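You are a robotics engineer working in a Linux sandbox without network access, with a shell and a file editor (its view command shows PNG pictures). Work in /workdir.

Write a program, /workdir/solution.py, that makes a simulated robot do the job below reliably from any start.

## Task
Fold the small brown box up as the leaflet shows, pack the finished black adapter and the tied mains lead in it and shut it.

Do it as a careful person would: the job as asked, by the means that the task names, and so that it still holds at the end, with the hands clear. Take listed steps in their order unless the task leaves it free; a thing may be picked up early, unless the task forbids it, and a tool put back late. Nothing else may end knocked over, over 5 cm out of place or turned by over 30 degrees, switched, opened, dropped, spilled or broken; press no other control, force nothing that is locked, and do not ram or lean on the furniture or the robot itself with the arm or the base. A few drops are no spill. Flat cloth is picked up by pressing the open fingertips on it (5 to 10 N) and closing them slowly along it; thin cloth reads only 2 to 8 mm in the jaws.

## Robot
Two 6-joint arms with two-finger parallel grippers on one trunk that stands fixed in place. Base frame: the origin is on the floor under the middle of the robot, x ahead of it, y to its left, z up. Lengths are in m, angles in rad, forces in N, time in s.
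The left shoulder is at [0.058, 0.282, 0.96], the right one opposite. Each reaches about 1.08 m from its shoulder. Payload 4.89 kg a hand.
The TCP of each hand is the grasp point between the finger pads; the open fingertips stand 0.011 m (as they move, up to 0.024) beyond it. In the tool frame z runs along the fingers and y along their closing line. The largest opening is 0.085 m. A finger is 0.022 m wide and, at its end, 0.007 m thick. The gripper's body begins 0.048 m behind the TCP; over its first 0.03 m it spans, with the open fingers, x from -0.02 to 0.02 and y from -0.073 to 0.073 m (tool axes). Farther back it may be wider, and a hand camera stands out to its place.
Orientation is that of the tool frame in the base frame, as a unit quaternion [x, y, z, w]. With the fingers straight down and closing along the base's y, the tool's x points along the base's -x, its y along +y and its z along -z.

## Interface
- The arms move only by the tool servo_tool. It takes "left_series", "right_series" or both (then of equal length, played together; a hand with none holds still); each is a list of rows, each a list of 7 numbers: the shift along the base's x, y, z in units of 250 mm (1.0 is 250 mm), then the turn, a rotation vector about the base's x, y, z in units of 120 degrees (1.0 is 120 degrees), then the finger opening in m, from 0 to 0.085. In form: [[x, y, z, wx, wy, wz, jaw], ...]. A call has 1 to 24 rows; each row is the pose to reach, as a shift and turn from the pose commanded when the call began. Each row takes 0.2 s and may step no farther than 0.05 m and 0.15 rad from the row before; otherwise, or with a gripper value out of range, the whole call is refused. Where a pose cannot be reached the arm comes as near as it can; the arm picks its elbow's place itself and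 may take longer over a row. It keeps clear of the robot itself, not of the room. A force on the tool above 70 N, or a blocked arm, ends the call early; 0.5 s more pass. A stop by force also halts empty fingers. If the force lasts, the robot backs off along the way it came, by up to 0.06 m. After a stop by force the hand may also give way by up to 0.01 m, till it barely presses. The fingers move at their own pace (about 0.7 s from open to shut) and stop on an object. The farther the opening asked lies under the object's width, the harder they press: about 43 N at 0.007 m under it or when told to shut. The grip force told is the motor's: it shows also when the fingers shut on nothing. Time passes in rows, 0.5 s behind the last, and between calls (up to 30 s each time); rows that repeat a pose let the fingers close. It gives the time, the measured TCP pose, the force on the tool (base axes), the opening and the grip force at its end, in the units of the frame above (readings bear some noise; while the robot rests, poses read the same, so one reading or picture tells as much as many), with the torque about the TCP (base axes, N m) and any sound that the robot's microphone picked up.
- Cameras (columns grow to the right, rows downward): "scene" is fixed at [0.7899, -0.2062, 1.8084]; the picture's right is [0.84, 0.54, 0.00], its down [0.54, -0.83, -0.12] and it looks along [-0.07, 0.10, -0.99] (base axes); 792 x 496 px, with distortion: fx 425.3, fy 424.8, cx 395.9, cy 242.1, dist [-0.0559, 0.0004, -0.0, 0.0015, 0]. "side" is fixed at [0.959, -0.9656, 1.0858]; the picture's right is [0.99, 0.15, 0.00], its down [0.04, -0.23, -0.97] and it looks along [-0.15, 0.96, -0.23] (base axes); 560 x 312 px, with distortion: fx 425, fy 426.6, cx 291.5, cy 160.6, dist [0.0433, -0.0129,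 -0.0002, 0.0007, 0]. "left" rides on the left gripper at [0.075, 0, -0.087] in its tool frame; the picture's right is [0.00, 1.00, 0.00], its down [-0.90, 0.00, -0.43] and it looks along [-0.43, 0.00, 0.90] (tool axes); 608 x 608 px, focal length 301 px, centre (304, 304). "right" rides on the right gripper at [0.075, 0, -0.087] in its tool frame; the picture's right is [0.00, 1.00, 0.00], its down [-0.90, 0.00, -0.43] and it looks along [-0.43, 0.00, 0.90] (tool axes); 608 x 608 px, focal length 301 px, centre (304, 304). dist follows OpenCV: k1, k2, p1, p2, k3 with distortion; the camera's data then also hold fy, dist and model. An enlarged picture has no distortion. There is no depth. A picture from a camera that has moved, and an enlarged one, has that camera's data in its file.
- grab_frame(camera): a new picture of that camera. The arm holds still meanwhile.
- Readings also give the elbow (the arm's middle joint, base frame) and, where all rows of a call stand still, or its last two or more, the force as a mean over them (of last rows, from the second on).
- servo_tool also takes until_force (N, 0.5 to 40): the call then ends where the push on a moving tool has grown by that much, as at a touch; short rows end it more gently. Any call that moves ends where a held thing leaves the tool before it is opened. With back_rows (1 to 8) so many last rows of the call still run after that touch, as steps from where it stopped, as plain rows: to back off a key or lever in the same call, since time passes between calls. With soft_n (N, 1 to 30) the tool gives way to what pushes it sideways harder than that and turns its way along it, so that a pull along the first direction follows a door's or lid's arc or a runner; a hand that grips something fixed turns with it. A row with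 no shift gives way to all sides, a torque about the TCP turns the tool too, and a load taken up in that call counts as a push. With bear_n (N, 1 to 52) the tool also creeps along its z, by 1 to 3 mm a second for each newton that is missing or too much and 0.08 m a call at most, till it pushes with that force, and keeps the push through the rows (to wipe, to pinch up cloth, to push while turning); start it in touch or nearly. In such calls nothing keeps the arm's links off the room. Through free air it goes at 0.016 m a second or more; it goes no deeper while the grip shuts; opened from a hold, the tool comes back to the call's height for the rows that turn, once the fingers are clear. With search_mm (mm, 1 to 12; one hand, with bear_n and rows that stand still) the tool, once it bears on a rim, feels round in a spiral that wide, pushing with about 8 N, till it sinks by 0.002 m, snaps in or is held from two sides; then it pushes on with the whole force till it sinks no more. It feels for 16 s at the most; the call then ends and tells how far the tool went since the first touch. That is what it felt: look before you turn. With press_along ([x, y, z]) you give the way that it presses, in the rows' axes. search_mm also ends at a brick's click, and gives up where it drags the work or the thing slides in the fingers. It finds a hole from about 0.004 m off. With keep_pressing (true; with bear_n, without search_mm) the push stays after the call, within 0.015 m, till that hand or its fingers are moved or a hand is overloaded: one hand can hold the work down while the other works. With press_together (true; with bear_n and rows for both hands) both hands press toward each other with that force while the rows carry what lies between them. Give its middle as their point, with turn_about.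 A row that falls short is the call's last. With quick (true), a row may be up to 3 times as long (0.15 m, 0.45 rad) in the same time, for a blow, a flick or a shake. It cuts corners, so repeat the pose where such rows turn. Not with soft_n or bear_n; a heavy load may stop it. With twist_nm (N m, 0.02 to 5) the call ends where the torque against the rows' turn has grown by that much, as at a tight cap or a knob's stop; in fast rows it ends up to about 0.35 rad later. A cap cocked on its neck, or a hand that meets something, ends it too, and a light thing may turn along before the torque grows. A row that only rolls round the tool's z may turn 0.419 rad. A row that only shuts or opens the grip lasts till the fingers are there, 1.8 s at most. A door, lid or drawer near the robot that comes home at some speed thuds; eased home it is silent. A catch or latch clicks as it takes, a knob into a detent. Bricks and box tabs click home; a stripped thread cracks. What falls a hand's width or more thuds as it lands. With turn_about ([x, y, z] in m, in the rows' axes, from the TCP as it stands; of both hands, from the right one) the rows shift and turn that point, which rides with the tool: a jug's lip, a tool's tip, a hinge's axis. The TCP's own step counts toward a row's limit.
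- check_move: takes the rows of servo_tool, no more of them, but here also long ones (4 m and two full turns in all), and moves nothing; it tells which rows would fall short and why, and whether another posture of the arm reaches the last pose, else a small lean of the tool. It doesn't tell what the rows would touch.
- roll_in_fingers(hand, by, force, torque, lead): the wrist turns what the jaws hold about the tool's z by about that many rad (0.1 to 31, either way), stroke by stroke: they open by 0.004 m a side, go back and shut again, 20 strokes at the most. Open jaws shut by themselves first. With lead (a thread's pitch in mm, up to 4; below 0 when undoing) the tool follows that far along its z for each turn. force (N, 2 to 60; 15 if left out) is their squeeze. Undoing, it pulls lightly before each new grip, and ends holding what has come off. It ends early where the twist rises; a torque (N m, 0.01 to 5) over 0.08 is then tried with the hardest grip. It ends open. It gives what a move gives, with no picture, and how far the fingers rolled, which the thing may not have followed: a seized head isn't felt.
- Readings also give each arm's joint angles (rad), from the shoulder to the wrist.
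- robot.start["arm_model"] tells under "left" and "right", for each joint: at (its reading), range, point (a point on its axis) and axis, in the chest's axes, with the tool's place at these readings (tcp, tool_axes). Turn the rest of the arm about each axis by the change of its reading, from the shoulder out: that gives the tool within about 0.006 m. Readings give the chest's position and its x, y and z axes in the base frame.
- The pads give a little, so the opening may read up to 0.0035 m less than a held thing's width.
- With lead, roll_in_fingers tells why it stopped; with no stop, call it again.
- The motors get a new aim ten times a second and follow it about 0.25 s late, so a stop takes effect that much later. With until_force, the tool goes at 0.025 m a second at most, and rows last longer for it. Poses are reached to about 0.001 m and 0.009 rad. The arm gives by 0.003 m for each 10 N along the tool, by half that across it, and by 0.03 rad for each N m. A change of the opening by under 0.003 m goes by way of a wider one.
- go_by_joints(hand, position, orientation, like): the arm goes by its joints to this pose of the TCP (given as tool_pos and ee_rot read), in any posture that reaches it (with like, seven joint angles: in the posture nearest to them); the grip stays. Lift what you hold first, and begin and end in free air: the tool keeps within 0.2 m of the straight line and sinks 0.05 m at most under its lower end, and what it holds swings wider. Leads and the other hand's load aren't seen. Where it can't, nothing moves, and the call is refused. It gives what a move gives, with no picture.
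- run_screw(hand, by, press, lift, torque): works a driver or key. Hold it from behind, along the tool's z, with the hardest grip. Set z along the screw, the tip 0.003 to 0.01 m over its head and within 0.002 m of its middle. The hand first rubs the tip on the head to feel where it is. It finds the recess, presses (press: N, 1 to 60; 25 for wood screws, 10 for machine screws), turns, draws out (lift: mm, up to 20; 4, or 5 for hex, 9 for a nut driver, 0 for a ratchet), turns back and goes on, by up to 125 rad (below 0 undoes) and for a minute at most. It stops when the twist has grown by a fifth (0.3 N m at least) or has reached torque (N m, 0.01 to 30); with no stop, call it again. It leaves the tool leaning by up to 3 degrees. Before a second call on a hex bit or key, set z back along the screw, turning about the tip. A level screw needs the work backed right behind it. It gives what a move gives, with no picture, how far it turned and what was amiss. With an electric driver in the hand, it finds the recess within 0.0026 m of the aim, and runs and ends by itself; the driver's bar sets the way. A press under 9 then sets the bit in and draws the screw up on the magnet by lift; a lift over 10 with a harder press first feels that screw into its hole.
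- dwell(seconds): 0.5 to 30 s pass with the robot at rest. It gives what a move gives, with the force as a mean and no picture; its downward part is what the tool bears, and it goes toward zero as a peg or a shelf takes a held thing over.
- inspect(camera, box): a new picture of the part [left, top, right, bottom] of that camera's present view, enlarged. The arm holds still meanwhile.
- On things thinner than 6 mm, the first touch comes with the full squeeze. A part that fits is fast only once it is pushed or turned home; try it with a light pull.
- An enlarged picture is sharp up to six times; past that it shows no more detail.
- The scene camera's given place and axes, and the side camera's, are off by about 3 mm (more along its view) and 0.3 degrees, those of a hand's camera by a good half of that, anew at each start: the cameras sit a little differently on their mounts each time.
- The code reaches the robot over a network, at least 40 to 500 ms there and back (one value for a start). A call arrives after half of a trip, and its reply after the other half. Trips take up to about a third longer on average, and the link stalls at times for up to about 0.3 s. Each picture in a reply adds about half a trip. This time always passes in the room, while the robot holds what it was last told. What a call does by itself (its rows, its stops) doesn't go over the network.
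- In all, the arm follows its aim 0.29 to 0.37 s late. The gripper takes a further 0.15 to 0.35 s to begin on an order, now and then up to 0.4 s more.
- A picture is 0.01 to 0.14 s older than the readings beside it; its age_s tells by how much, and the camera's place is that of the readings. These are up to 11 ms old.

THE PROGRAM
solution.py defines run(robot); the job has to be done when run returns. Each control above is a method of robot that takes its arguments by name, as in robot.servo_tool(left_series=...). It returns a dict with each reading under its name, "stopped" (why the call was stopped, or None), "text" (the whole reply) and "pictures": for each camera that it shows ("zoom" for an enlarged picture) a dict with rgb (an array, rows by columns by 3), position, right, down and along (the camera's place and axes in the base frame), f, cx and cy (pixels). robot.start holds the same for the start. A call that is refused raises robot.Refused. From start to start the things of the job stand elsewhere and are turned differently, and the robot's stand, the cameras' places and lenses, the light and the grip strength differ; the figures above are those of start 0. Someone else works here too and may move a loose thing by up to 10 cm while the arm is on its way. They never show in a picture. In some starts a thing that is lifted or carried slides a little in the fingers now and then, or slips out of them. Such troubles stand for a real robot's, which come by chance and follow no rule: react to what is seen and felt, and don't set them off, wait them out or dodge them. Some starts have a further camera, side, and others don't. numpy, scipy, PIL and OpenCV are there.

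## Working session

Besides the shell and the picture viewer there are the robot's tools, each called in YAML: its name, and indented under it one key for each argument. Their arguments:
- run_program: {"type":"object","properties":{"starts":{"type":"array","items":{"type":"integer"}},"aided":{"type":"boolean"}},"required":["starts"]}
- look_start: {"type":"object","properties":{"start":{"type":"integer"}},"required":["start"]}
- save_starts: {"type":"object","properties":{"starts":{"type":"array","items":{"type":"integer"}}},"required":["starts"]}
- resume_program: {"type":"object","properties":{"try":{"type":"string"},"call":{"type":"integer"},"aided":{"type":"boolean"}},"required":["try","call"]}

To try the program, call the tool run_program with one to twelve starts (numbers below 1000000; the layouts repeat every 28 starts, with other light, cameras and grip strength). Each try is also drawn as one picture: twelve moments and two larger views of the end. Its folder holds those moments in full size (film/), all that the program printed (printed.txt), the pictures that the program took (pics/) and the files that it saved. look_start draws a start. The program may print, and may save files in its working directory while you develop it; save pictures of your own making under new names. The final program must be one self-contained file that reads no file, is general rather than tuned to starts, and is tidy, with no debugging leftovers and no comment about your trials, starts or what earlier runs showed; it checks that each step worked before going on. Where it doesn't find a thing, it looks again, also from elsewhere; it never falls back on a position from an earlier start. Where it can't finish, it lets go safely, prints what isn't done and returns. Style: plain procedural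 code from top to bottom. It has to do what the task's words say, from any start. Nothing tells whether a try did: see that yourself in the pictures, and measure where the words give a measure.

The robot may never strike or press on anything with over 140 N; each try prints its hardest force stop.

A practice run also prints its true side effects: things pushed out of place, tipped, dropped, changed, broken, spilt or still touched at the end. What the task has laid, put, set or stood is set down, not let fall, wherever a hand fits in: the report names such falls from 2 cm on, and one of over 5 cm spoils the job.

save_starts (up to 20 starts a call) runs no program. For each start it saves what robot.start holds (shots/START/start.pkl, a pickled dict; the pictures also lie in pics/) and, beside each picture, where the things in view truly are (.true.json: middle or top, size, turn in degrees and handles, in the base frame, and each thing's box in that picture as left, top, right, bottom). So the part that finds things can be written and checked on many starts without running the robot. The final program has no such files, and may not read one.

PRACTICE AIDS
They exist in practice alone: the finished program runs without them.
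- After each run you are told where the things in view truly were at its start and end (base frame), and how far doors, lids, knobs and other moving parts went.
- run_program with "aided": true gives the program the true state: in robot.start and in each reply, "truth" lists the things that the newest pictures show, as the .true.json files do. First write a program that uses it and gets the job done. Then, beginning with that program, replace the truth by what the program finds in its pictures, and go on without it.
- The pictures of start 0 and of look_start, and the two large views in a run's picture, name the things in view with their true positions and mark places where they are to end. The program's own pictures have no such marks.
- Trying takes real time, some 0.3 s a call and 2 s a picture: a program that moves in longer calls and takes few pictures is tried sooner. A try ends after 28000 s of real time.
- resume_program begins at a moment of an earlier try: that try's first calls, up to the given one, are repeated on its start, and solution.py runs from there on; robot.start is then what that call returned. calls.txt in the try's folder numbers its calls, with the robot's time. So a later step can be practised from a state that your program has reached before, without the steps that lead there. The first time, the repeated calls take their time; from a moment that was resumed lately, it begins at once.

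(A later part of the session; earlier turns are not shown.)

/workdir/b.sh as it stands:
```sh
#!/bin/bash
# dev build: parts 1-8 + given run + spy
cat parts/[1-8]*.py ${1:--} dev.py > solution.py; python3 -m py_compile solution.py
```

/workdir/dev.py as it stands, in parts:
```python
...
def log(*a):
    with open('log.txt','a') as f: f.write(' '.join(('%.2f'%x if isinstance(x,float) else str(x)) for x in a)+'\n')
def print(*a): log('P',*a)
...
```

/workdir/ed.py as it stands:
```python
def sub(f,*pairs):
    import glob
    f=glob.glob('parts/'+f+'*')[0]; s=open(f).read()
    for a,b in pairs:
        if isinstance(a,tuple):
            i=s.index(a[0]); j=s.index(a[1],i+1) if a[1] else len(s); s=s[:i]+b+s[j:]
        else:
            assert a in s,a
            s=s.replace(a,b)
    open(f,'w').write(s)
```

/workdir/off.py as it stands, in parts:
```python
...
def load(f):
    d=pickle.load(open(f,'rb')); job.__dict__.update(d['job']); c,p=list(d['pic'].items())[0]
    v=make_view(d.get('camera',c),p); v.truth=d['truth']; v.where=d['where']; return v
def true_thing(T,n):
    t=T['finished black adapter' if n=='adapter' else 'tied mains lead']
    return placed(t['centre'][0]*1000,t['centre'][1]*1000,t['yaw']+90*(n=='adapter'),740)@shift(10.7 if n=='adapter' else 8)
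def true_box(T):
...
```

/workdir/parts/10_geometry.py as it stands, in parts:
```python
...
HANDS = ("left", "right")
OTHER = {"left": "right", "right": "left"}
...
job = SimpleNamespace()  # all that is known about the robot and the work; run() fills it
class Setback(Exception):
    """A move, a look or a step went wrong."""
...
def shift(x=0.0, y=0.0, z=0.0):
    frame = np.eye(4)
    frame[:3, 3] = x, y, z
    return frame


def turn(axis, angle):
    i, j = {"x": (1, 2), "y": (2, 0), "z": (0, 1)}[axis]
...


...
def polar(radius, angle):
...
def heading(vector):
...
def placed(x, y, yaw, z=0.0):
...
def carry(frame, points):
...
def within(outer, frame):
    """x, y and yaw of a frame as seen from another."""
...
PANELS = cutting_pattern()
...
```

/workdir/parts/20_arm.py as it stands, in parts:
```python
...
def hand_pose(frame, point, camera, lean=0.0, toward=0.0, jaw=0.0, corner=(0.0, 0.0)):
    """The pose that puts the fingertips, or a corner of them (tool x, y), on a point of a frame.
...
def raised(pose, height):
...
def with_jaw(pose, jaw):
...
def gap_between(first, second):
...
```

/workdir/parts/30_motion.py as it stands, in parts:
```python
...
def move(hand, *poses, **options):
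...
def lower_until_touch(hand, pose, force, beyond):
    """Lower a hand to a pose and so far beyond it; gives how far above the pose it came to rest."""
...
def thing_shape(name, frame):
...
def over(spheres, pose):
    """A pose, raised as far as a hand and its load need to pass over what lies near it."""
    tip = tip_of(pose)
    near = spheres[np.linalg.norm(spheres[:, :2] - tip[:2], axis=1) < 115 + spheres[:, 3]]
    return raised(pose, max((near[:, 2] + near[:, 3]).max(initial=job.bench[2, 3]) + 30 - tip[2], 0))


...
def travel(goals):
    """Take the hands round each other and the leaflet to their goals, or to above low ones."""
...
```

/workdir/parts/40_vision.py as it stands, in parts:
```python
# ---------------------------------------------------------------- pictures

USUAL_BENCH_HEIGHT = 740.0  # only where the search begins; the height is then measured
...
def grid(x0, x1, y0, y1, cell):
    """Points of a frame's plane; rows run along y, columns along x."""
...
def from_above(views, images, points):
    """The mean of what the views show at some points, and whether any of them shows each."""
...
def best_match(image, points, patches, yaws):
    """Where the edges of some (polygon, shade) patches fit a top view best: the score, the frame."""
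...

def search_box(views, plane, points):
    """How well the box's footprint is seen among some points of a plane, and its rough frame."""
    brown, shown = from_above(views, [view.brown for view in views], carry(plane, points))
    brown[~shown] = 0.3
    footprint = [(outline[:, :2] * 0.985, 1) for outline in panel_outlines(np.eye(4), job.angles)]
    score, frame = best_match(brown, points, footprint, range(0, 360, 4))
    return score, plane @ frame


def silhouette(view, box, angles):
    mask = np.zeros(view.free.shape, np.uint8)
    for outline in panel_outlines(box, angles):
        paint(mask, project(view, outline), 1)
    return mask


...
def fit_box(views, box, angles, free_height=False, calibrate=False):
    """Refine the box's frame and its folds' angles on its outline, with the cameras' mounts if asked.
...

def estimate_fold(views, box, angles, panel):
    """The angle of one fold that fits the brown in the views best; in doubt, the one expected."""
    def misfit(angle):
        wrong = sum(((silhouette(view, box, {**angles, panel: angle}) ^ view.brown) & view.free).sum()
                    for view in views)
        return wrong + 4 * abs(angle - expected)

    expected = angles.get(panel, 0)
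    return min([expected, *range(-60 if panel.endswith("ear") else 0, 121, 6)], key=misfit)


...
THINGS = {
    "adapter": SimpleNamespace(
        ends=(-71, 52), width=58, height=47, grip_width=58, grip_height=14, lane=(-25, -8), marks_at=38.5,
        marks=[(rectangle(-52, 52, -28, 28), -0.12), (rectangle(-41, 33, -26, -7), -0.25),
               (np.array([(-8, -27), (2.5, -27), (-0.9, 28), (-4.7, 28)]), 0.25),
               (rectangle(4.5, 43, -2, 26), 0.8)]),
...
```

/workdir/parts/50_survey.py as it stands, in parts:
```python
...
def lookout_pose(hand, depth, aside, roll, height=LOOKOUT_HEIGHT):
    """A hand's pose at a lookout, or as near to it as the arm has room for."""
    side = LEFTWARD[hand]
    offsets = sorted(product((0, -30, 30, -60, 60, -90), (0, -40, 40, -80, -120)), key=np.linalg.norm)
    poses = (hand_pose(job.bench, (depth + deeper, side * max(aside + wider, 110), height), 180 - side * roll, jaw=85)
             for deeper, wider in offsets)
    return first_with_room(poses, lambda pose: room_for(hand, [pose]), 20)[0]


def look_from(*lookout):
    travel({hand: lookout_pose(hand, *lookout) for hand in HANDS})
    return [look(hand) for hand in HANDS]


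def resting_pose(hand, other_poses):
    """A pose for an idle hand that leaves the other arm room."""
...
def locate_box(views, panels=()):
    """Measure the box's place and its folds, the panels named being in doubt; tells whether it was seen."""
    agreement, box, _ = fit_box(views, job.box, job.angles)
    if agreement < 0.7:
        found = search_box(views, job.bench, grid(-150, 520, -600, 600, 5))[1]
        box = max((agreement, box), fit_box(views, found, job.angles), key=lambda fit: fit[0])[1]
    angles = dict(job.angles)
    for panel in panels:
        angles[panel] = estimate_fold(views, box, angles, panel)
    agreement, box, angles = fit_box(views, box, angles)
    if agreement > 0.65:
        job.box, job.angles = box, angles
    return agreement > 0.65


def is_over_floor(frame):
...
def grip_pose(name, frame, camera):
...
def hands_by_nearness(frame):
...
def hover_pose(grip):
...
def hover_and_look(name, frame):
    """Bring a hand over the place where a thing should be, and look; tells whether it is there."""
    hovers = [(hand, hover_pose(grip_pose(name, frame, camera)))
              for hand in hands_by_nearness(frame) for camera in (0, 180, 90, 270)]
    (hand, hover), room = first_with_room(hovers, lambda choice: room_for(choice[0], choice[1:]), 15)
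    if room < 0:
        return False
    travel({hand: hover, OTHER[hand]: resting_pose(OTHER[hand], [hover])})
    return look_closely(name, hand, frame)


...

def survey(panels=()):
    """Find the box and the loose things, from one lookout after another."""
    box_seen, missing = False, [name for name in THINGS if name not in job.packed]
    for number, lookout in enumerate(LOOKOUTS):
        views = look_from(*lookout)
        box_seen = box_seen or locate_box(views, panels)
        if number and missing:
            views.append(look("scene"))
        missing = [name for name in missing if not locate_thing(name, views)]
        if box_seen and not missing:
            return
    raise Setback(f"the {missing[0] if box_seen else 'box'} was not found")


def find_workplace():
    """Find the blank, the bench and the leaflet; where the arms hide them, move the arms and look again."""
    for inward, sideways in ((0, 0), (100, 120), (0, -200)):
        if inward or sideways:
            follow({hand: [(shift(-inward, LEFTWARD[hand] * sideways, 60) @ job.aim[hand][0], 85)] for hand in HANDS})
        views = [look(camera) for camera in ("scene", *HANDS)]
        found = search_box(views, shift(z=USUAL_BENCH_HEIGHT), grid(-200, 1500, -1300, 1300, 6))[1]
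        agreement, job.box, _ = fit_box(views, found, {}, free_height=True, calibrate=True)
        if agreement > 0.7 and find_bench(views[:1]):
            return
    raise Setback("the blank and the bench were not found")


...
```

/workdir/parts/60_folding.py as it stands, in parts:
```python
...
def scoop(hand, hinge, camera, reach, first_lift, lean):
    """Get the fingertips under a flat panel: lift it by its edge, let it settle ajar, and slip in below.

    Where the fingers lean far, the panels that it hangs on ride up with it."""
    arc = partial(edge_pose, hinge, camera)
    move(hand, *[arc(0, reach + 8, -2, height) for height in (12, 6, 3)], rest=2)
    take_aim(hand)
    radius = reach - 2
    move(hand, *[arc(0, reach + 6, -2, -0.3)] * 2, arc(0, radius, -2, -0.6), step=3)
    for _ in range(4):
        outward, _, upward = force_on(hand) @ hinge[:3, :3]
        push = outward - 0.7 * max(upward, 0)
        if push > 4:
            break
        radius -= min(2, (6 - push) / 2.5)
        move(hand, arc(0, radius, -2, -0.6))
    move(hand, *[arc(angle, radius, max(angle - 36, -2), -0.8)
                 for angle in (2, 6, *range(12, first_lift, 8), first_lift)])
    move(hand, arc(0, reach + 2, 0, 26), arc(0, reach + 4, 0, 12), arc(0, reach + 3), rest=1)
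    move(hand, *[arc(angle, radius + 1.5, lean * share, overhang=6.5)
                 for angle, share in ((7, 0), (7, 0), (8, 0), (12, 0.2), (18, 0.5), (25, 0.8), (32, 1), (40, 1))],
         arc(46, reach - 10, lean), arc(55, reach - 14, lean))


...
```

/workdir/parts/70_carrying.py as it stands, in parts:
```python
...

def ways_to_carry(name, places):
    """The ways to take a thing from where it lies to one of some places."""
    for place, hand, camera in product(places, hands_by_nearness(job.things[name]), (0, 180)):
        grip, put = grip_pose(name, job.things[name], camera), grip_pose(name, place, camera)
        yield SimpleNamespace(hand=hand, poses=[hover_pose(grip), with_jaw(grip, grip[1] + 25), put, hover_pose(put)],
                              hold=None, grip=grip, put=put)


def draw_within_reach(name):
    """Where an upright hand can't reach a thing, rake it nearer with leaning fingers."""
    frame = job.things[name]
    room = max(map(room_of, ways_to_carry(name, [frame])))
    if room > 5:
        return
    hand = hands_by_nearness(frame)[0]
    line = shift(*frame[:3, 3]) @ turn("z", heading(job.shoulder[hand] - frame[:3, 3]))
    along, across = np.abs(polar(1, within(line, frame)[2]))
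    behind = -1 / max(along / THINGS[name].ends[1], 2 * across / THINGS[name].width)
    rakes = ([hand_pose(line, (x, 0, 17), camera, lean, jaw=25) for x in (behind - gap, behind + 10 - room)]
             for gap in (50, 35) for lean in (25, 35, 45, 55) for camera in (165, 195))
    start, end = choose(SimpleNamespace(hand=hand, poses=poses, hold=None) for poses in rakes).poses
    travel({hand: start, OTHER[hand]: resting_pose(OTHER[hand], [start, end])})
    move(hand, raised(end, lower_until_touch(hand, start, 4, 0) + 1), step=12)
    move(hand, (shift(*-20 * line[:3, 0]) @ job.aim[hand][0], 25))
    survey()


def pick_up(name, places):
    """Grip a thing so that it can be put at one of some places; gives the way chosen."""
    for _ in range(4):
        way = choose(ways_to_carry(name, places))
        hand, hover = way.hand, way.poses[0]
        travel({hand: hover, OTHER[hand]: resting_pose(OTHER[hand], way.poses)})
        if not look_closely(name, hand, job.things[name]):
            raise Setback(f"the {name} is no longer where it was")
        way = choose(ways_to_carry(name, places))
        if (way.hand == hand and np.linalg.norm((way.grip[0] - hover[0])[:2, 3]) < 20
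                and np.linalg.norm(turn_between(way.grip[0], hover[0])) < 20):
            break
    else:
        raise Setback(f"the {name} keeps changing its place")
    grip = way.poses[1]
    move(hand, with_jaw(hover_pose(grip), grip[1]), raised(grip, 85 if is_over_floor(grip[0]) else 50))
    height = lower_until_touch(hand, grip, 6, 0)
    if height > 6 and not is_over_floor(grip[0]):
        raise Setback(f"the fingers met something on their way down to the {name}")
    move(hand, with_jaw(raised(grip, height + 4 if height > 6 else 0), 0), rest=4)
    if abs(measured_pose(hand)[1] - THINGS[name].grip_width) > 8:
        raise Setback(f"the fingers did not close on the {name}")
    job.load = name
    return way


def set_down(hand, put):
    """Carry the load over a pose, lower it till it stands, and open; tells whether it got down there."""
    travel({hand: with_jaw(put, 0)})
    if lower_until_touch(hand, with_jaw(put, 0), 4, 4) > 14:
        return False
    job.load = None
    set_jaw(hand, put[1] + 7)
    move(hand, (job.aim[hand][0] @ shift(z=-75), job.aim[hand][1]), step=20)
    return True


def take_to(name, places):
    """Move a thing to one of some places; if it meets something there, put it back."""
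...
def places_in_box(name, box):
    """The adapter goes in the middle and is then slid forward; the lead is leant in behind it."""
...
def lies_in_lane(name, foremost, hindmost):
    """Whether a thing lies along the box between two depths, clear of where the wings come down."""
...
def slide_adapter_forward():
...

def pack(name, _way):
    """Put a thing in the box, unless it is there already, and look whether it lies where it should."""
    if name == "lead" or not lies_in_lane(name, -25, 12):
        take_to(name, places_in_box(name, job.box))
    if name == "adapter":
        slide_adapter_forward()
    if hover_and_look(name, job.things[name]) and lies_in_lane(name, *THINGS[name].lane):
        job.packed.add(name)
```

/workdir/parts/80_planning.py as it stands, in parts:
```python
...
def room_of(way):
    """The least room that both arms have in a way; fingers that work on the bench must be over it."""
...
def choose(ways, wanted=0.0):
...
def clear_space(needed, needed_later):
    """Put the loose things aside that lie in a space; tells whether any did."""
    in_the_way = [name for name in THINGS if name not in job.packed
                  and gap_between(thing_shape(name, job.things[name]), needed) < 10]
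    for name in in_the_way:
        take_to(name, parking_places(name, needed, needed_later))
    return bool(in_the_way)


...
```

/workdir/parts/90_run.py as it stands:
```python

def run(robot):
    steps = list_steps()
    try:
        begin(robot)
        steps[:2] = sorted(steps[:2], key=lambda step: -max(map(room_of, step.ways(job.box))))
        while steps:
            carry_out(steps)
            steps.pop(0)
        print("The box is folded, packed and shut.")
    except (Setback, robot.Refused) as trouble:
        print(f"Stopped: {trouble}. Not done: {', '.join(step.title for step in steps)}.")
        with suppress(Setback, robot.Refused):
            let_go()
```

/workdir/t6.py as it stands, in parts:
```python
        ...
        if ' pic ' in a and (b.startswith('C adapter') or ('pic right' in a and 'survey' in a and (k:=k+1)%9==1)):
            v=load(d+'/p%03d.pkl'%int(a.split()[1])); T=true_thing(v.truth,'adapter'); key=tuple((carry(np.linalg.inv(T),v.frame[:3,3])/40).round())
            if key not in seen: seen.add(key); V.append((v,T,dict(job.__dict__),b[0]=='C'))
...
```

```bash
cd /workdir && tail -17 runs/036_start2/log.txt | cut -c4-420; grep -B4 -A12 '! 237' runs/036_start9/log.txt | grep -v pic | cut -c4-130; grep -A14 'D .* stand the lid up' runs/036_start15/log.txt | grep -v ' pic' | cut -c1-150
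```

```text
. 232 640 pick_up>lower_until_touch  r [ 14. -263.6 22.1] F[ 0.3 -0.8 0.7] j85.0  
. 233 643 take_to>pick_up  r [ 14.6 -263.7 14. ] F[ 0.3 -0.1 0.6] j58.4  
. 234 647 set_down>travel  r [10.1 4.6 85.3] F[ 0.7 -0.8 -1.4] j19.1 BW=27 
. 235 651 set_down>lower_until_touch TOUCH r [10.2 4.5 37. ] F[ 0.1 0.1 -1.6] j19.1 BW=26 
. 236 656 set_down>travel  r [ 14.9 -262.9 37.1] F[-0.8 4.7 13.4] j19.1  
. 237 657 set_down>lower_until_touch TOUCH r [ 15.1 -263. 37.1] F[-1.2 3.2 0.9] j19.1  
rouble as I tried to pack the adapter: the adapter met something on its way down
. 238 658 let_go>lower_until_touch TOUCH r [ 14.6 -263.6 37. ] F[-0.5 1.3 -0.4] j19.1  
. 239 660 let_go>set_jaw  r [ 14.7 -263.7 38. ] F[ 0.1 -0.6 -0.2] j31.4  
. 240 662 f>let_go  r [ 14. -263.4 107.8] F[ 0.6 1. -0.2] j31.4  
. 241 666 look_from>travel  l [ 23.1 255.6 330.4] F[ 0.6 0.5 -0.1] j85.0 r [ 3.8 -153.7 328.2] F[-0.3 0.4 -0.4] j85.0  
. 242 survey>look_from pic left 
. 243 survey>look_from pic right 
OTSEEN 0.02 [ -25.5 -118.6 0.7]
! 244 672 look_from>travel  l [ 56.5 346. 328.9] F[ 0.4 -0.4 -0.4] j85.0 r [ 39.7 -163.9 329. ] F[-0.4 0.4 -0.6] j85.0  right hand out of reach, approached as far as the arm can: row 4 (row 4: joint 3 at its end (1 is at the shoulder); short by 0.017 m and 0.0 rad)
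! 245 673 look_from>travel  l [ 66.5 377.2 330.1] F[-0.9 -0.7 -0.6] j85.0 r [ 41.3 -164.3 328.4] F[ 0.3 0.2 -0.2] j85.0  right hand out of reach, approached as far as the arm can: row 1 (row 1: joint 3 at its end (1 is at the shoulder); short by 0.035 m and 0.017 rad)
topped: an arm fell short of its aim. Not done: pack the adapter, pack the lead, shut the lid.
dapter True [-1. -1. -0.]
! 237 746 set_down>travel  r [-26.1 289.9 158.7] F[-0.2 1.1 0.4] j0.2  stopped in row 10 (right hand): the held thing left the 
rouble as I tried to pack the adapter: stopped in row 10 (right hand): the held thing left the tool; the commanded pose is now 
. 238 749 f>let_go  r [-26.4 290.1 230.3] F[0.5 0.4 0.2] j0.2  
. 239 752 look_from>travel  l [ -48.1 -173.7 330.1] F[-0.3 -0.1 -1.4] j85.0 r [-51.1 267.4 331. ] F[-0.8 -0. 0.6] j85.0  
0.94 [0.5 0.3 0.1]
dapter True [-0.  1. -2.]
D 671 stand the lid up
   . 241 678 draw_within_reach>travel  l [ 14.3 243.4 330.3] F[ 0.5 -0.2 -0.2] j85.0 r [ 182. -344.5 79.9] F[-0.1 -0.3 0. ] j24.4  
   . 242 680 draw_within_reach>travel  l [ 14.6 242.9 330.6] F[-0. -0.5 -0.4] j85.0 r [ 203.8 -362.9 79.7] F[-0.1 0.1 -0.6] j24.4  
   . 243 683 draw_within_reach>lower_until_touch TOUCH r [ 203.1 -362.5 40.7] F[ 1. -1. 0.] j24.4  
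   . 244 686 make_room>draw_within_reach  r [ 98. -314.7 41.4] F[-0.9 0.2 -0.8] j24.4  
   . 245 687 make_room>draw_within_reach  r [ 115.9 -323.9 42.8] F[-0.4 -0.5 -0.2] j24.4  
   . 246 692 look_from>travel  l [ 15.9 242.6 330.7] F[-0.1 0.4 0. ] j85.0 r [ 30.5 -214.9 297.3] F[-0.3 0.4 -0.3] j85.0  
   . 247 694 look_from>travel  l [ 15.4 243.3 330.5] F[0.1 0.2 0.6] j85.0 r [ 20. -198.8 329.1] F[-0.1 -0.6 0.2] j85.0  
S  0.88 [-0.2 -0.8 0.2]
   . 250 699 look_from>travel  l [ 64.4 362.1 330.9] F[0.7 0.9 0.1] j85.0 r [ 52. -185.2 331.3] F[-1.4 0.4 0.4] j85.0  
```

```bash
cd /workdir && grep -h 'passed its limit' runs/03[356]*/log.txt | grep '^   !' | cut -c4-330 | grep -v shut_lid; sed -n 205,208p runs/036_start15/calls.txt | cut -c1-400; for s in 5 7 9 10 12 13 15 2; do grep -A9 'D .* fold up the right wing' runs/036_start$s/log.txt | grep scoop | tail -3 | cut -c28-90 | tr '\n' '|'; echo; done
```

```text
! 254 757 f>stand_lid_up  l [ 0.4 269.7 4.7] F[1. 0.6 1.5] j0.0 FL=71 stopped in row 21 (left hand): the force on the tool passed its limit at 70 N (the readings are from after the stop); the commanded pose is now the measured one
! 232 628 f>stand_lid_up  l [ -0.8 265.7 4.5] F[-0.6 -0.6 0.5] j1.8  stopped in row 21 (left hand): the force on the tool passed its limit at 70 N (the readings are from after the stop); the commanded pose is now the measured one
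! 120 325 f>raise_front_wall  r [ 1.4 -77.1 48. ] F[-0.3 -0.8 0. ] j0.0 FW=80 WT=1 IW=11 BW=2 stopped in row 9 (right hand): the force on the tool passed its limit at 70 N (the readings are from after the stop); the commanded pose is now the measured one
! 206 584 fold_up>scoop  l [ -1.3 294.5 -0.5] F[ 0.4 -0.6 1. ] j0.2  stopped in row 3 (left hand): the force on the tool passed its limit at 70 N (the readings are from after the stop); the commanded pose is now the measured one
205 582.7 s servo_tool
206 583.9 s servo_tool
207 585.7 s servo_tool
208 587.5 s servo_tool
 l [ 0.5 292.9 -0.1] F[0.6 9.3 2.7] j0.1  | l [ 0.6 284. 24.9] F[-0.7 1.1 -1.1] j0.1 FL=41 | l [ 0.1 299.7 0.1] F[0.1 0.5 0.5] j0.1 FL=18 |
 l [ -0.5 292.4 0.9] F[-0.7 7.1 2.1] j0.1  | l [ -0.4 283.3 24.4] F[-0.8 1.9 -0.7] j0.1 FL=43 | l [ -0.1 298.8 1.1] F[-0.4 0.7 -0.6] j0.1 FL=20 |
 r [ -0.1 292.1 1. ] F[0.3 5.3 0.9] j0.0  | r [ -0.2 282.2 23.4] F[-0. 3.1 0.8] j0.0 FL=44 | r [ -0.3 298.2 -0.4] F[ 0.1 -0.3 -0.2] j0.0 FL=20 |
 l [ -0.9 282.8 24.6] F[-1.1 1.4 0. ] j0.0 FL=43 | l [ -1. 298.4 -0.3] F[-0.5 0.1 -0.4] j0.0 FL=19 | l [ -1.1 265.9 27.1] F[-0.3 0.8 0.3] j0.0 FL=64 |
 l [ 0.7 284.4 23.9] F[ 0. 2. -0.3] j0.0 FL=41 | l [ 0.7 299.5 -0.1] F[-0.7 -0. 0. ] j0.0 FL=19 | l [ 2. 267.9 26. ] F[0.4 1.5 1. ] j0.0 FL=62 |
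 l [ -1.2 292.2 0.9] F[-2.4 6.3 2.1] j0.0  | l [ -1.5 282.6 24.6] F[-0.7 1.4 -0.4] j0.0 FL=43 | l [ -1.4 297.3 -0.5] F[-0.1 -0.2 0.5] j0.0 FL=20 |
 l [ -1.7 292.7 0. ] F[-1.5 10. 4.1] j0.2  | l [ 0.2 282.8 22.1] F[ 0.2 1.4 -0.2] j0.2 FL=43 | l [ -2.4 300.6 -0.5] F[-1.5 0.1 7.3] j0.2 FL=20 |
 l [ 0.2 292.9 0.5] F[-1.1 6.2 1.8] j0.1 FL=17 | l [ 1.3 282.6 24.8] F[ 1.1 1.9 -0.1] j0.1 FL=43 | l [ 0.1 299.6 1.1] F[-0.2 0.3 0.1] j0.1 FL=18 |
```

```bash
cd /workdir && cat > t7.py <<'E'
exec(open('off.py').read())
import re
for d in sorted(glob.glob('runs/03[356]*')):
  L=open(d+'/log.txt').read().split('\n')
  for i,l in enumerate(L):
    if 'draw_within_reach>lower' in l:
        n=max(int(x.split()[1]) for x in L[:i] if ' pic ' in x); m=min(int(x.split()[1]) for x in L[i:] if ' pic right' in x)
        T2=load(d+'/p%03d.pkl'%m).truth
        v=load(d+'/p%03d.pkl'%n); name='adapter'; frame=job.things[name]
        room = max(map(room_of, ways_to_carry(name, [frame]))); hand = hands_by_nearness(frame)[0]
        line = shift(*frame[:3, 3]) @ turn("z", heading(job.shoulder[hand] - frame[:3, 3]))
        along, across = np.abs(polar(1, within(line, frame)[2]))
        behind = -1 / max(along / THINGS[name].ends[1], 2 * across / THINGS[name].width)
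        w=choose(SimpleNamespace(hand=hand,hold=None,k=(gap,lean,camera),poses=[hand_pose(line, (x, 0, 17), camera, lean, jaw=25) for x in (behind - gap, behind + 10 - room)]) for gap in (50, 35) for lean in (25, 35, 45, 55) for camera in (165, 195))
        print(d[5:],'room %.0f'%room,w.k,'%.0f'%room_of(w),'yaw %.0f'%within(line,frame)[2],'bench',np.round(within(job.bench,frame))[:2],'moved',np.round(np.subtract(within(line,true_thing(T2,name)),within(line,true_thing(v.truth,name)))),'z',re.search(r'([\d.]+) ?\] F',l)[1])
E
python3 t7.py
```

```text
033_start16 room -17 (50, 35, 195) 43 yaw -125 bench [ 147. -352.] moved [70.  4.  6.] z 16.9
033_start23 room -64 (50, 45, 195) 26 yaw 84 bench [ 255. -342.] moved [117.   3.  14.] z 23.4
035_start0 room -95 (35, 55, 195) 18 yaw 67 bench [ 248. -353.] moved [123.   8.  20.] z 39.
035_start1 room -6 (50, 25, 195) 30 yaw -118 bench [ 267. -315.] moved [46. -2.  7.] z 16.8
035_start23 room -61 (50, 45, 195) 29 yaw 84 bench [ 252. -340.] moved [101.   7.  28.] z 20.5
036_start15 room -53 (50, 45, 195) 36 yaw 72 bench [ 255. -365.] moved [-51. -79.  -3.] z 40.7
036_start15 room -110 (35, 55, 165) 2 yaw 63 bench [ 343. -328.] moved [149.  -2.  -2.] z 27.9
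036_start2 room -48 (50, 55, 195) 30 yaw -34 bench [ 210. -347.] moved [105.  -2.  -3.] z 27.9
036_start9 room -37 (50, 35, 195) 30 yaw -65 bench [ 267. -415.] moved [80. -5. -6.] z 15.8
```

```bash
cd /workdir && grep -B3 'did not close' runs/036_start10/log.txt | cut -c1-120; python3 - <<'E'
from ed import sub
sub('60',("arc(0, reach + 4, 0, 12), arc(0, reach + 3), rest=1)\n","arc(0, reach + 4, 0, 12), arc(0, reach + 3, 0, 1), rest=1)\n    low = np.degrees(7.3 / radius)\n"),
("((7, 0), (7, 0), (8, 0), (12, 0.2),","((low, 0), (low, 0), (low + 1, 0), (13, 0.2),"))
sub('30',("    return raised(pose, max((near[:, 2] + near[:, 3]).max(initial=job.bench[2, 3]) + 30 - tip[2], 0))",
"    top = (near[:, 2] + near[:, 3]).max(initial=job.bench[2, 3])\n    return raised(pose, max(top + (48 if job.load else 30) - tip[2], 0))"))
sub('40',(("def search_box","def silhouette"),'''def search_blank(views):
    """The rough frame of the flat blank, wherever it lies around the robot."""
    plane, points = shift(z=USUAL_BENCH_HEIGHT), grid(-200, 1500, -1300, 1300, 6)
    brown, shown = from_above(views, [view.brown for view in views], carry(plane, points))
    brown[~shown] = 0.3
    footprint = [(outline * 0.985, 1) for _, _, outline in PANELS.values()]
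    return plane @ best_match(brown, points, footprint, range(0, 360, 4))[1]


'''),
(("def estimate_fold","# ------"),'''def misfit(views, box, angles):
    """In how many pixels the box's silhouette and the brown of the views differ."""
    return sum(np.count_nonzero((silhouette(view, box, angles) ^ view.brown) & view.free) for view in views)


def estimate_fold(views, box, angles, panel):
    """The angle of one fold that fits the views best; in doubt, the one expected."""
    expected = angles.get(panel, 0)
    return min([expected, *range(-60 if panel.endswith("ear") else 0, 121, 6)],
               key=lambda angle: misfit(views, box, {**angles, panel: angle}) + 4 * abs(angle - expected))


def search_moved_box(views, box, angles):
    """The rough frame of a box that has been moved, by ever finer trials around the best one so far."""
    for size in (100, 50, 50, 25, 25, 12, 12, 6, 3):
        box = min((box @ placed(*np.multiply(trial, (size, size, size / 3))) for trial in product((0, -1, 1), repeat=3)),
                  key=lambda frame: misfit(views, frame, angles))
    return box


'''))
sub('50',("found = search_box(views, job.bench, grid(-150, 520, -600, 600, 5))[1]","found = search_moved_box(views, job.box, job.angles)"),
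("""        found = search_box(views, shift(z=USUAL_BENCH_HEIGHT), grid(-200, 1500, -1300, 1300, 6))[1]
        agreement, job.box, _ = fit_box(views, found, {}""","""        agreement, job.box, _ = fit_box(views, search_blank(views), {}"""),
("(0, -40, 40, -80, -120)), key","(0, -40, 40, -80, -120, -170, -220)), key"),
("""    travel({hand: lookout_pose(hand, *lookout) for hand in HANDS})
""","""    with suppress(ShortOfAim):
        travel({hand: lookout_pose(hand, *lookout) for hand in HANDS})
"""),
("""    travel({hand: hover, OTHER[hand]: resting_pose(OTHER[hand], [hover])})
""","""    with suppress(ShortOfAim):
        travel({hand: hover, OTHER[hand]: resting_pose(OTHER[hand], [hover])})
"""),
("""    raise Setback(f"the {missing[0] if box_seen else 'box'} was not found")
""","""    if not box_seen:
        raise Setback("the box was not found")
"""))
sub('70',(("def ways_to_carry","def pick_up"),'''def ways_to_carry(name, places):
    """The ways to take a thing from where it lies to one of some places."""
    if name not in job.things:
        return
    for place, hand, camera in product(places, hands_by_nearness(job.things[name]), (0, 180)):
        grip, put = grip_pose(name, job.things[name], camera), grip_pose(name, place, camera)
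        yield SimpleNamespace(hand=hand, poses=[hover_pose(grip), with_jaw(grip, grip[1] + 25), put, hover_pose(put)],
                              hold=None, grip=grip, put=put)


def rake_nearer(name, distance):
    """Reach over a thing with leaning fingers, and draw it toward the shoulder."""
    frame = job.things[name]
    hand = hands_by_nearness(frame)[0]
    line = shift(*frame[:3, 3]) @ turn("z", heading(job.shoulder[hand] - frame[:3, 3]))
    along, across = np.abs(polar(1, within(line, frame)[2]))
    behind = -1 / max(along / THINGS[name].ends[1], 2 * across / THINGS[name].width)
    rakes = ([hand_pose(line, (x, 0, 17), camera, lean, jaw=25) for x in (behind - gap, behind + distance)]
             for gap in (50, 35, 20) for lean in (25, 35, 45, 55) for camera in (165, 195))
    start, end = choose(SimpleNamespace(hand=hand, poses=poses, hold=None) for poses in rakes).poses
    travel({hand: start, OTHER[hand]: resting_pose(OTHER[hand], [start, end])})
    move(hand, raised(end, lower_until_touch(hand, start, 4, 0) + 1), step=12)
    move(hand, (shift(*-20 * line[:3, 0]) @ job.aim[hand][0], 25))


def draw_within_reach(name):
    """See to it that an upright hand can reach a thing."""
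    for _ in range(3):
        if name not in job.things:
            raise Setback(f"the {name} was not found")
        room = max(map(room_of, ways_to_carry(name, [job.things[name]])))
        if room > 5 or is_over_floor(job.things[name]):
            return
        rake_nearer(name, 10 - room)
        survey()


'''),
('''    if lower_until_touch(hand, with_jaw(put, 0), 4, 4) > 14:
''','''    thing = THINGS[job.load]
    if lower_until_touch(hand, with_jaw(put, 0), 4, 4) > thing.height - thing.grip_height:
'''),
('''lower it till it stands, and open; tells whether it got down there."""''','''lower it till it stands, and open; tells whether it got down there.

    It may have slid down in the fingers, and then stands that much sooner."""'''),
(("def pack(",None),'''def pack(name, _way):
    """Put a thing in the box, unless it is there already, and look whether it lies where it should."""
    if name == "lead" or not lies_in_lane(name, -25, 12):
        take_to(name, places_in_box(name, job.box))
        survey(things=())
    if name == "adapter" and lies_in_lane(name, -25, 12):
        slide_adapter_forward()
    if hover_and_look(name, job.things[name]) and lies_in_lane(name, *THINGS[name].lane):
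        job.packed.add(name)


'''))
sub('50',("def survey(panels=()):","def survey(panels=(), things=THINGS):"),("False, [name for name in THINGS if","False, [name for name in things if"))
sub('80',("in_the_way = [name for name in THINGS if name not in job.packed\n                  and gap_between(thing_shape(name, job.things[name]), needed) < 10]","in_the_way = [name for name, frame in job.things.items()\n                  if name not in job.packed and gap_between(thing_shape(name, frame), needed) < 10]"))
E
cat > t8.py <<'E'
exec(open('off.py').read())
rng=np.random.default_rng(0)
for d in sys.argv[1:]:
  L=open(d+'/log.txt').read().split('\n'); ns=[int(x.split()[1]) for x in L if 'survey>look_from pic left' in x]; o=[]
  for n in ns[::2]+ns[-1:]:
    views=[load(d+'/p%03d.pkl'%k) for k in (n,n+1)]; tb=true_box(views[1].truth); tb[2,3]=job.box[2,3]
    if n!=ns[-1] or d[-2:]!='t2': job.box=tb@placed(*polar(100,rng.uniform(0,360)),rng.uniform(-30,30))
    t=time.time(); ok=locate_box(views); o.append('%s%.0f'%('+' if ok else 'FAIL',np.abs(within(tb,job.box)).max()))
  print(d,*o,'%.1fs'%(time.time()-t))
E
python3 t8.py runs/036_start2 runs/036_start9 runs/036_start13 runs/036_start7
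```

```text
   . 261 734 take_to>pick_up  l [144.2 75.5 59.2] F[ 0.5 0.2 -0.4] j47.3  
   . 262 738 pick_up>lower_until_touch  l [144.5 74.9 10.2] F[-0.1 0.1 0. ] j47.3  
   . 263 740 take_to>pick_up  l [144.5 74.7 8.6] F[-0.5 0.9 1.3] j30.1  
P Trouble as I tried to pack the lead: the fingers did not close on the lead
runs/036_start2 +1 +1 +0 +0 +1 +1 +1 +1 +2 +1 1.5s
runs/036_start9 +0 +0 +1 +1 +0 +0 +1 +0 +1 +0 +0 +0 1.6s
runs/036_start13 +0 +0 +0 +1 +0 +1 +1 +0 +1 +0 +1 2.0s
runs/036_start7 +1 +0 +0 +1 +0 +1 +1 +0 +1 +1 +1 1.8s
```

```bash
cd /workdir && grep -h -A1 'pick_up>lower' runs/03[3-6]*/log.txt | grep -o 'take_to>pick_up.* j[0-9.]*' | grep -o 'j[0-9.]*$' | sort | uniq -c | awk '{printf "%s:%s ",$2,$1}'; python3 - <<'E'
exec(open('off.py').read())
for n in (260,267,268,270):
    try: v=load('runs/036_start10/p%03d.pkl'%n); print(n,np.round(within(job.box,true_thing(v.truth,'lead'))))
    except Exception as e: pass
from ed import sub
sub('70',("grip_width) > 8","grip_width) > 5"))
E
./b.sh parts/90_run.py
```

```text
j0.1:1 j27.6:1 j27.7:2 j27.8:4 j27.9:7 j28.0:13 j28.1:4 j28.2:5 j28.3:2 j28.4:1 j28.5:2 j30.1:1 j57.8:1 j57.9:2 j58.0:1 j58.3:1 j58.4:3 j58.5:1 j58.6:3 j58.7:1 j58.8:3 j58.9:1 j59.0:2 j59.1:2 j59.2:1 j59.3:2 j59.4:1 j59.6:1 j60.0:2 j60.2:1 j60.5:1 j60.6:1 260 [140.  75. -90.]
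267 [144.  74. -90.]
268 [144.  74. -90.]
270 [144.  74. -90.]
```

run_program:
  starts: [18,19,20,21,22,24,25,26,27,2]
  aided: true

```text
start 18: the program ran to its end; ended at 577 s after 200 calls; force stops 0; side effects: none; picture: runs/037_start18/film.png
truly, at the start (base frame, m): small brown box middle [0.406, -0.408, 0.741], turned -24.0 degrees; finished black adapter middle [0.422, -0.789, 0.764], turned -125.0 degrees; small brown box inside top [0.407, -0.407, 0.742], turned -24.0 degrees; tied mains lead middle [0.569, -0.088, 0.754], turned 45.0 degrees; white adapter cover middle [0.38, -1.012, 0.749], turned 3.0 degrees; small brown box lid flap middle [0.513, -0.171, 0.741], turned to -0.0 degrees (shut 90.0, open 0.0); white adapter cover middle [0.474, -1.018, 0.749], turned -2.0 degrees; small brown box left lid wing middle [0.386, -0.201, 0.741], turned to 0.0 degrees (shut 90.0, open 0.0); white coiled lead middle [0.331, -1.176, 0.745], turned -175.0 degrees; line lamp switch rocker middle [0.785, -0.25, 1.193], turned to 7.0 degrees (shut -7.0, open 7.0); small brown box lid middle [0.479, -0.246, 0.741], turned to -0.0 degrees (shut 90.0, open 0.0); small brown box right lid wing middle [0.574, -0.286, 0.741], turned to 0.0 degrees (shut 90.0, open 0.0); small brown box left back ear middle [0.339, -0.28, 0.741], turned to 0.0 degrees (shut 90.0, open 0.0); small brown box back wall middle [0.443, -0.325, 0.741], turned to -0.0 degrees (shut 90.0, open 0.0); white coiled lead middle [0.33, -1.262, 0.745], turned 175.0 degrees; white adapter cover middle [0.568, -1.01, 0.749], turned 1.0 degrees
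truly, at the end (base frame, m): small brown box middle [0.469, -0.511, 0.741], turned 14.0 degrees; finished black adapter middle [0.422, -0.789, 0.764], turned -125.0 degrees; small brown box inside top [0.469, -0.509, 0.742], turned 14.0 degrees; tied mains lead middle [0.573, -0.092, 0.754], turned 42.0 degrees; small brown box wall top middle [0.484, -0.569, 0.797], turned to 91.8 degrees (shut 90.0, open 0.0); small brown box front wall middle [0.484, -0.571, 0.769], turned to 89.5 degrees (shut 90.0, open 0.0); small brown box inner wall middle [0.483, -0.566, 0.769], turned to 87.4 degrees (shut 90.0, open 0.0); small brown box left front ear middle [0.429, -0.582, 0.768], turned to 89.6 degrees (shut 90.0, open 0.0); line lamp switch rocker middle [0.785, -0.25, 1.193], turned to 7.0 degrees (shut -7.0, open 7.0); small brown box right front ear middle [0.538, -0.556, 0.768], turned to 89.6 degrees (shut 90.0, open 0.0); small brown box lid flap middle [0.409, -0.261, 0.756], turned to 19.7 degrees (shut 90.0, open 0.0); small brown box left side middle [0.386, -0.531, 0.769], turned to 91.3 degrees (shut 90.0, open 0.0); small brown box right lid wing middle [0.527, -0.311, 0.745], turned to 0.1 degrees (shut 90.0, open 0.0); small brown box right side middle [0.552, -0.49, 0.769], turned to 91.3 degrees (shut 90.0, open 0.0); small brown box lid middle [0.428, -0.339, 0.745], turned to -0.1 degrees (shut 90.0, open 0.0); small brown box left back ear middle [0.401, -0.465, 0.768], turned to 89.2 degrees (shut 90.0, open 0.0)
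truly, parts that move: small brown box lid flap turns from 90 (shut) to 0 (open) degrees: -0 at the start, -0 to 44.3 on the way, 19.7 at the end; small brown box left lid wing turns from 90 (shut) to 0 (open) degrees: 0 at the start, 0 to 0.1 on the way, 0.1 at the end; line lamp switch rocker turns from -7 (shut) to 7 (open) degrees: 7 at the start, 7 to 7 on the way, 7 at the end; small brown box lid turns from 90 (shut) to 0 (open) degrees: -0 at the start, -0.2 to 14.2 on the way, -0.1 at the end; small brown box right lid wing turns from 90 (shut) to 0 (open) degrees: 0 at the start, 0 to 0.1 on the way, 0.1 at the end; small brown box left back ear turns from 90 (shut) to 0 (open) degrees: 0 at the start, -71.5 to 149.8 on the way, 89.2 at the end; small brown box back wall turns from 90 (shut) to 0 (open) degrees: -0 at the start, -2.3 to 90.4 on the way, 2.1 at the end; small brown box right back ear turns from 90 (shut) to 0 (open) degrees: 0 at the start, -71.3 to 149.9 on the way, 89.2 at the end

start 19: the program ran to its end; ended at 179 s after 74 calls; force stops 0; side effects: none; picture: runs/037_start19/film.png
truly, at the start (base frame, m): small brown box middle [0.635, -0.093, 0.741], turned 53.0 degrees; finished black adapter middle [0.813, -0.332, 0.764], turned 111.0 degrees; small brown box inside top [0.634, -0.092, 0.742], turned 53.0 degrees; tied mains lead middle [0.4, 0.196, 0.754], turned 92.0 degrees; leaflet middle [0.764, 0.202, 0.883], turned -43.0 degrees; small brown box right lid wing middle [0.555, 0.098, 0.741], turned to 0.0 degrees (shut 90.0, open 0.0); small brown box lid flap middle [0.429, 0.064, 0.741], turned to -0.0 degrees (shut 90.0, open 0.0); small brown box right back ear middle [0.633, 0.051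, 0.741], turned to 0.0 degrees (shut 90.0, open 0.0); line lamp switch rocker middle [0.767, 0.343, 1.193], turned to 7.0 degrees (shut -7.0, open 7.0); small brown box lid middle [0.494, 0.014, 0.741], turned to -0.0 degrees (shut 90.0, open 0.0); small brown box left side middle [0.565, -0.184, 0.741], turned to -0.0 degrees (shut 90.0, open 0.0); small brown box left front ear middle [0.636, -0.237, 0.741], turned to -0.0 degrees (shut 90.0, open 0.0); small brown box back wall middle [0.563, -0.038, 0.741], turned to -0.0 degrees (shut 90.0, open 0.0); small brown box left back ear middle [0.495, -0.129, 0.741], turned to 0.0 degrees (shut 90.0, open 0.0); small brown box right side middle [0.704, -0.002, 0.741], turned to -0.0 degrees (shut 90.0, open 0.0); small brown box left lid wing middle [0.429, -0.066, 0.741], turned to 0.0 degrees (shut 90.0, open 0.0)
truly, at the end (base frame, m): small brown box middle [0.634, -0.093, 0.741], turned 52.0 degrees; finished black adapter middle [0.813, -0.332, 0.764], turned 111.0 degrees; small brown box inside top [0.633, -0.093, 0.742], turned 52.0 degrees; tied mains lead middle [0.407, 0.196, 0.754], turned 88.0 degrees; line lamp switch rocker middle [0.767, 0.343, 1.193], turned to 7.0 degrees (shut -7.0, open 7.0); small brown box right front ear middle [0.762, -0.063, 0.77], turned to -38.8 degrees (shut 90.0, open 0.0); leaflet middle [0.764, 0.202, 0.883], turned -43.0 degrees; small brown box inner wall middle [0.753, -0.185, 0.741], turned to -0.0 degrees (shut 90.0, open 0.0); small brown box right lid wing middle [0.555, 0.098, 0.741], turned to 0.0 degrees (shut 90.0, open 0.0); small brown box right back ear middle [0.631, 0.038, 0.77], turned to -38.8 degrees (shut 90.0, open 0.0); small brown box wall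 top middle [0.73, -0.167, 0.741], turned to -0.0 degrees (shut 90.0, open 0.0); small brown box front wall middle [0.706, -0.148, 0.741], turned to 0.0 degrees (shut 90.0, open 0.0); small brown box lid flap middle [0.429, 0.065, 0.741], turned to 0.0 degrees (shut 90.0, open 0.0); small brown box right side middle [0.685, -0.027, 0.769], turned to 95.4 degrees (shut 90.0, open 0.0); small brown box lid middle [0.494, 0.015, 0.741], turned to -0.1 degrees (shut 90.0, open 0.0); small brown box left front ear middle [0.635, -0.238, 0.741], turned to -0.0 degrees (shut 90.0, open 0.0)
truly, parts that move: small brown box right lid wing turns from 90 (shut) to 0 (open) degrees: 0 at the start, 0 to 0 on the way, 0 at the end; small brown box lid flap turns from 90 (shut) to 0 (open) degrees: -0 at the start, -0 to -0 on the way, 0 at the end; small brown box right back ear turns from 90 (shut) to 0 (open) degrees: 0 at the start, -70.2 to 0.1 on the way, -38.8 at the end; line lamp switch rocker turns from -7 (shut) to 7 (open) degrees: 7 at the start, 7 to 7 on the way, 7 at the end; small brown box lid turns from 90 (shut) to 0 (open) degrees: -0 at the start, -0.1 to -0 on the way, -0.1 at the end; small brown box left side turns from 90 (shut) to 0 (open) degrees: -0 at the start, -0 to 0.1 on the way, 0.1 at the end; small brown box left front ear turns from 90 (shut) to 0 (open) degrees: -0 at the start, -0 to -0 on the way, -0 at the end; small brown box back wall turns from 90 (shut) to 0 (open) degrees: -0 at the start, -0 to 0.1 on the way, 0.1 at the end

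start 20: the program ran to its end; ended at 866 s after 300 calls; force stops 0; side effects: none; picture: runs/037_start20/film.png
truly, at the start (base frame, m): small brown box middle [0.707, -0.062, 0.741], turned 41.0 degrees; finished black adapter middle [0.819, -0.289, 0.764], turned -63.0 degrees; small brown box inside top [0.707, -0.061, 0.742], turned 41.0 degrees; tied mains lead middle [0.325, 0.16, 0.754], turned 178.0 degrees; leaflet middle [0.759, 0.225, 0.883], turned -45.0 degrees; small brown box left front ear middle [0.679, -0.203, 0.741], turned to -0.0 degrees (shut 90.0, open 0.0); small brown box right lid wing middle [0.668, 0.142, 0.741], turned to 0.0 degrees (shut 90.0, open 0.0); small brown box lid flap middle [0.538, 0.135, 0.741], turned to -0.0 degrees (shut 90.0, open 0.0); small brown box left side middle [0.621, -0.136, 0.741], turned to -0.0 degrees (shut 90.0, open 0.0); small brown box lid middle [0.592, 0.072, 0.741], turned to -0.0 degrees (shut 90.0, open 0.0); small brown box right back ear middle [0.736, 0.08, 0.741], turned to 0.0 degrees (shut 90.0, open 0.0); small brown box left back ear middle [0.563, -0.068, 0.741], turned to 0.0 degrees (shut 90.0, open 0.0); small brown box back wall middle [0.649, 0.007, 0.741], turned to -0.0 degrees (shut 90.0, open 0.0); small brown box wall top middle [0.786, -0.153, 0.741], turned to -0.0 degrees (shut 90.0, open 0.0); small brown box inner wall middle [0.805, -0.176, 0.741], turned to -0.0 degrees (shut 90.0, open 0.0); small brown box front wall middle [0.766, -0.13, 0.741], turned to -0.0 degrees (shut 90.0, open 0.0)
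truly, at the end (base frame, m): small brown box middle [0.678, -0.08, 0.741], turned 35.0 degrees; finished black adapter middle [0.683, -0.099, 0.765], turned -60.0 degrees; small brown box inside top [0.677, -0.079, 0.742], turned 35.0 degrees; tied mains lead middle [0.327, 0.168, 0.754], turned 162.0 degrees; small brown box lid flap middle [0.559, 0.092, 0.847], turned to 73.3 degrees (shut 90.0, open 0.0); small brown box left lid wing middle [0.522, 0.002, 0.815], turned to 92.2 degrees (shut 90.0, open 0.0); small brown box right lid wing middle [0.657, 0.095, 0.815], turned to 92.2 degrees (shut 90.0, open 0.0); small brown box wall top middle [0.712, -0.129, 0.797], turned to 87.1 degrees (shut 90.0, open 0.0); small brown box lid middle [0.585, 0.054, 0.795], turned to 0.1 degrees (shut 90.0, open 0.0); small brown box right front ear middle [0.758, -0.097, 0.768], turned to 89.6 degrees (shut 90.0, open 0.0); small brown box front wall middle [0.713, -0.131, 0.769], turned to 89.5 degrees (shut 90.0, open 0.0); small brown box inner wall middle [0.71, -0.127, 0.77], turned to 92.2 degrees (shut 90.0, open 0.0); leaflet middle [0.759, 0.225, 0.883], turned -45.0 degrees; small brown box right side middle [0.748, -0.032, 0.769], turned to 91.3 degrees (shut 90.0, open 0.0); small brown box left front ear middle [0.666, -0.161, 0.768], turned to 89.6 degrees (shut 90.0, open 0.0); small brown box right back ear middle [0.69, 0.001, 0.768], turned to 89.4 degrees (shut 90.0, open 0.0)
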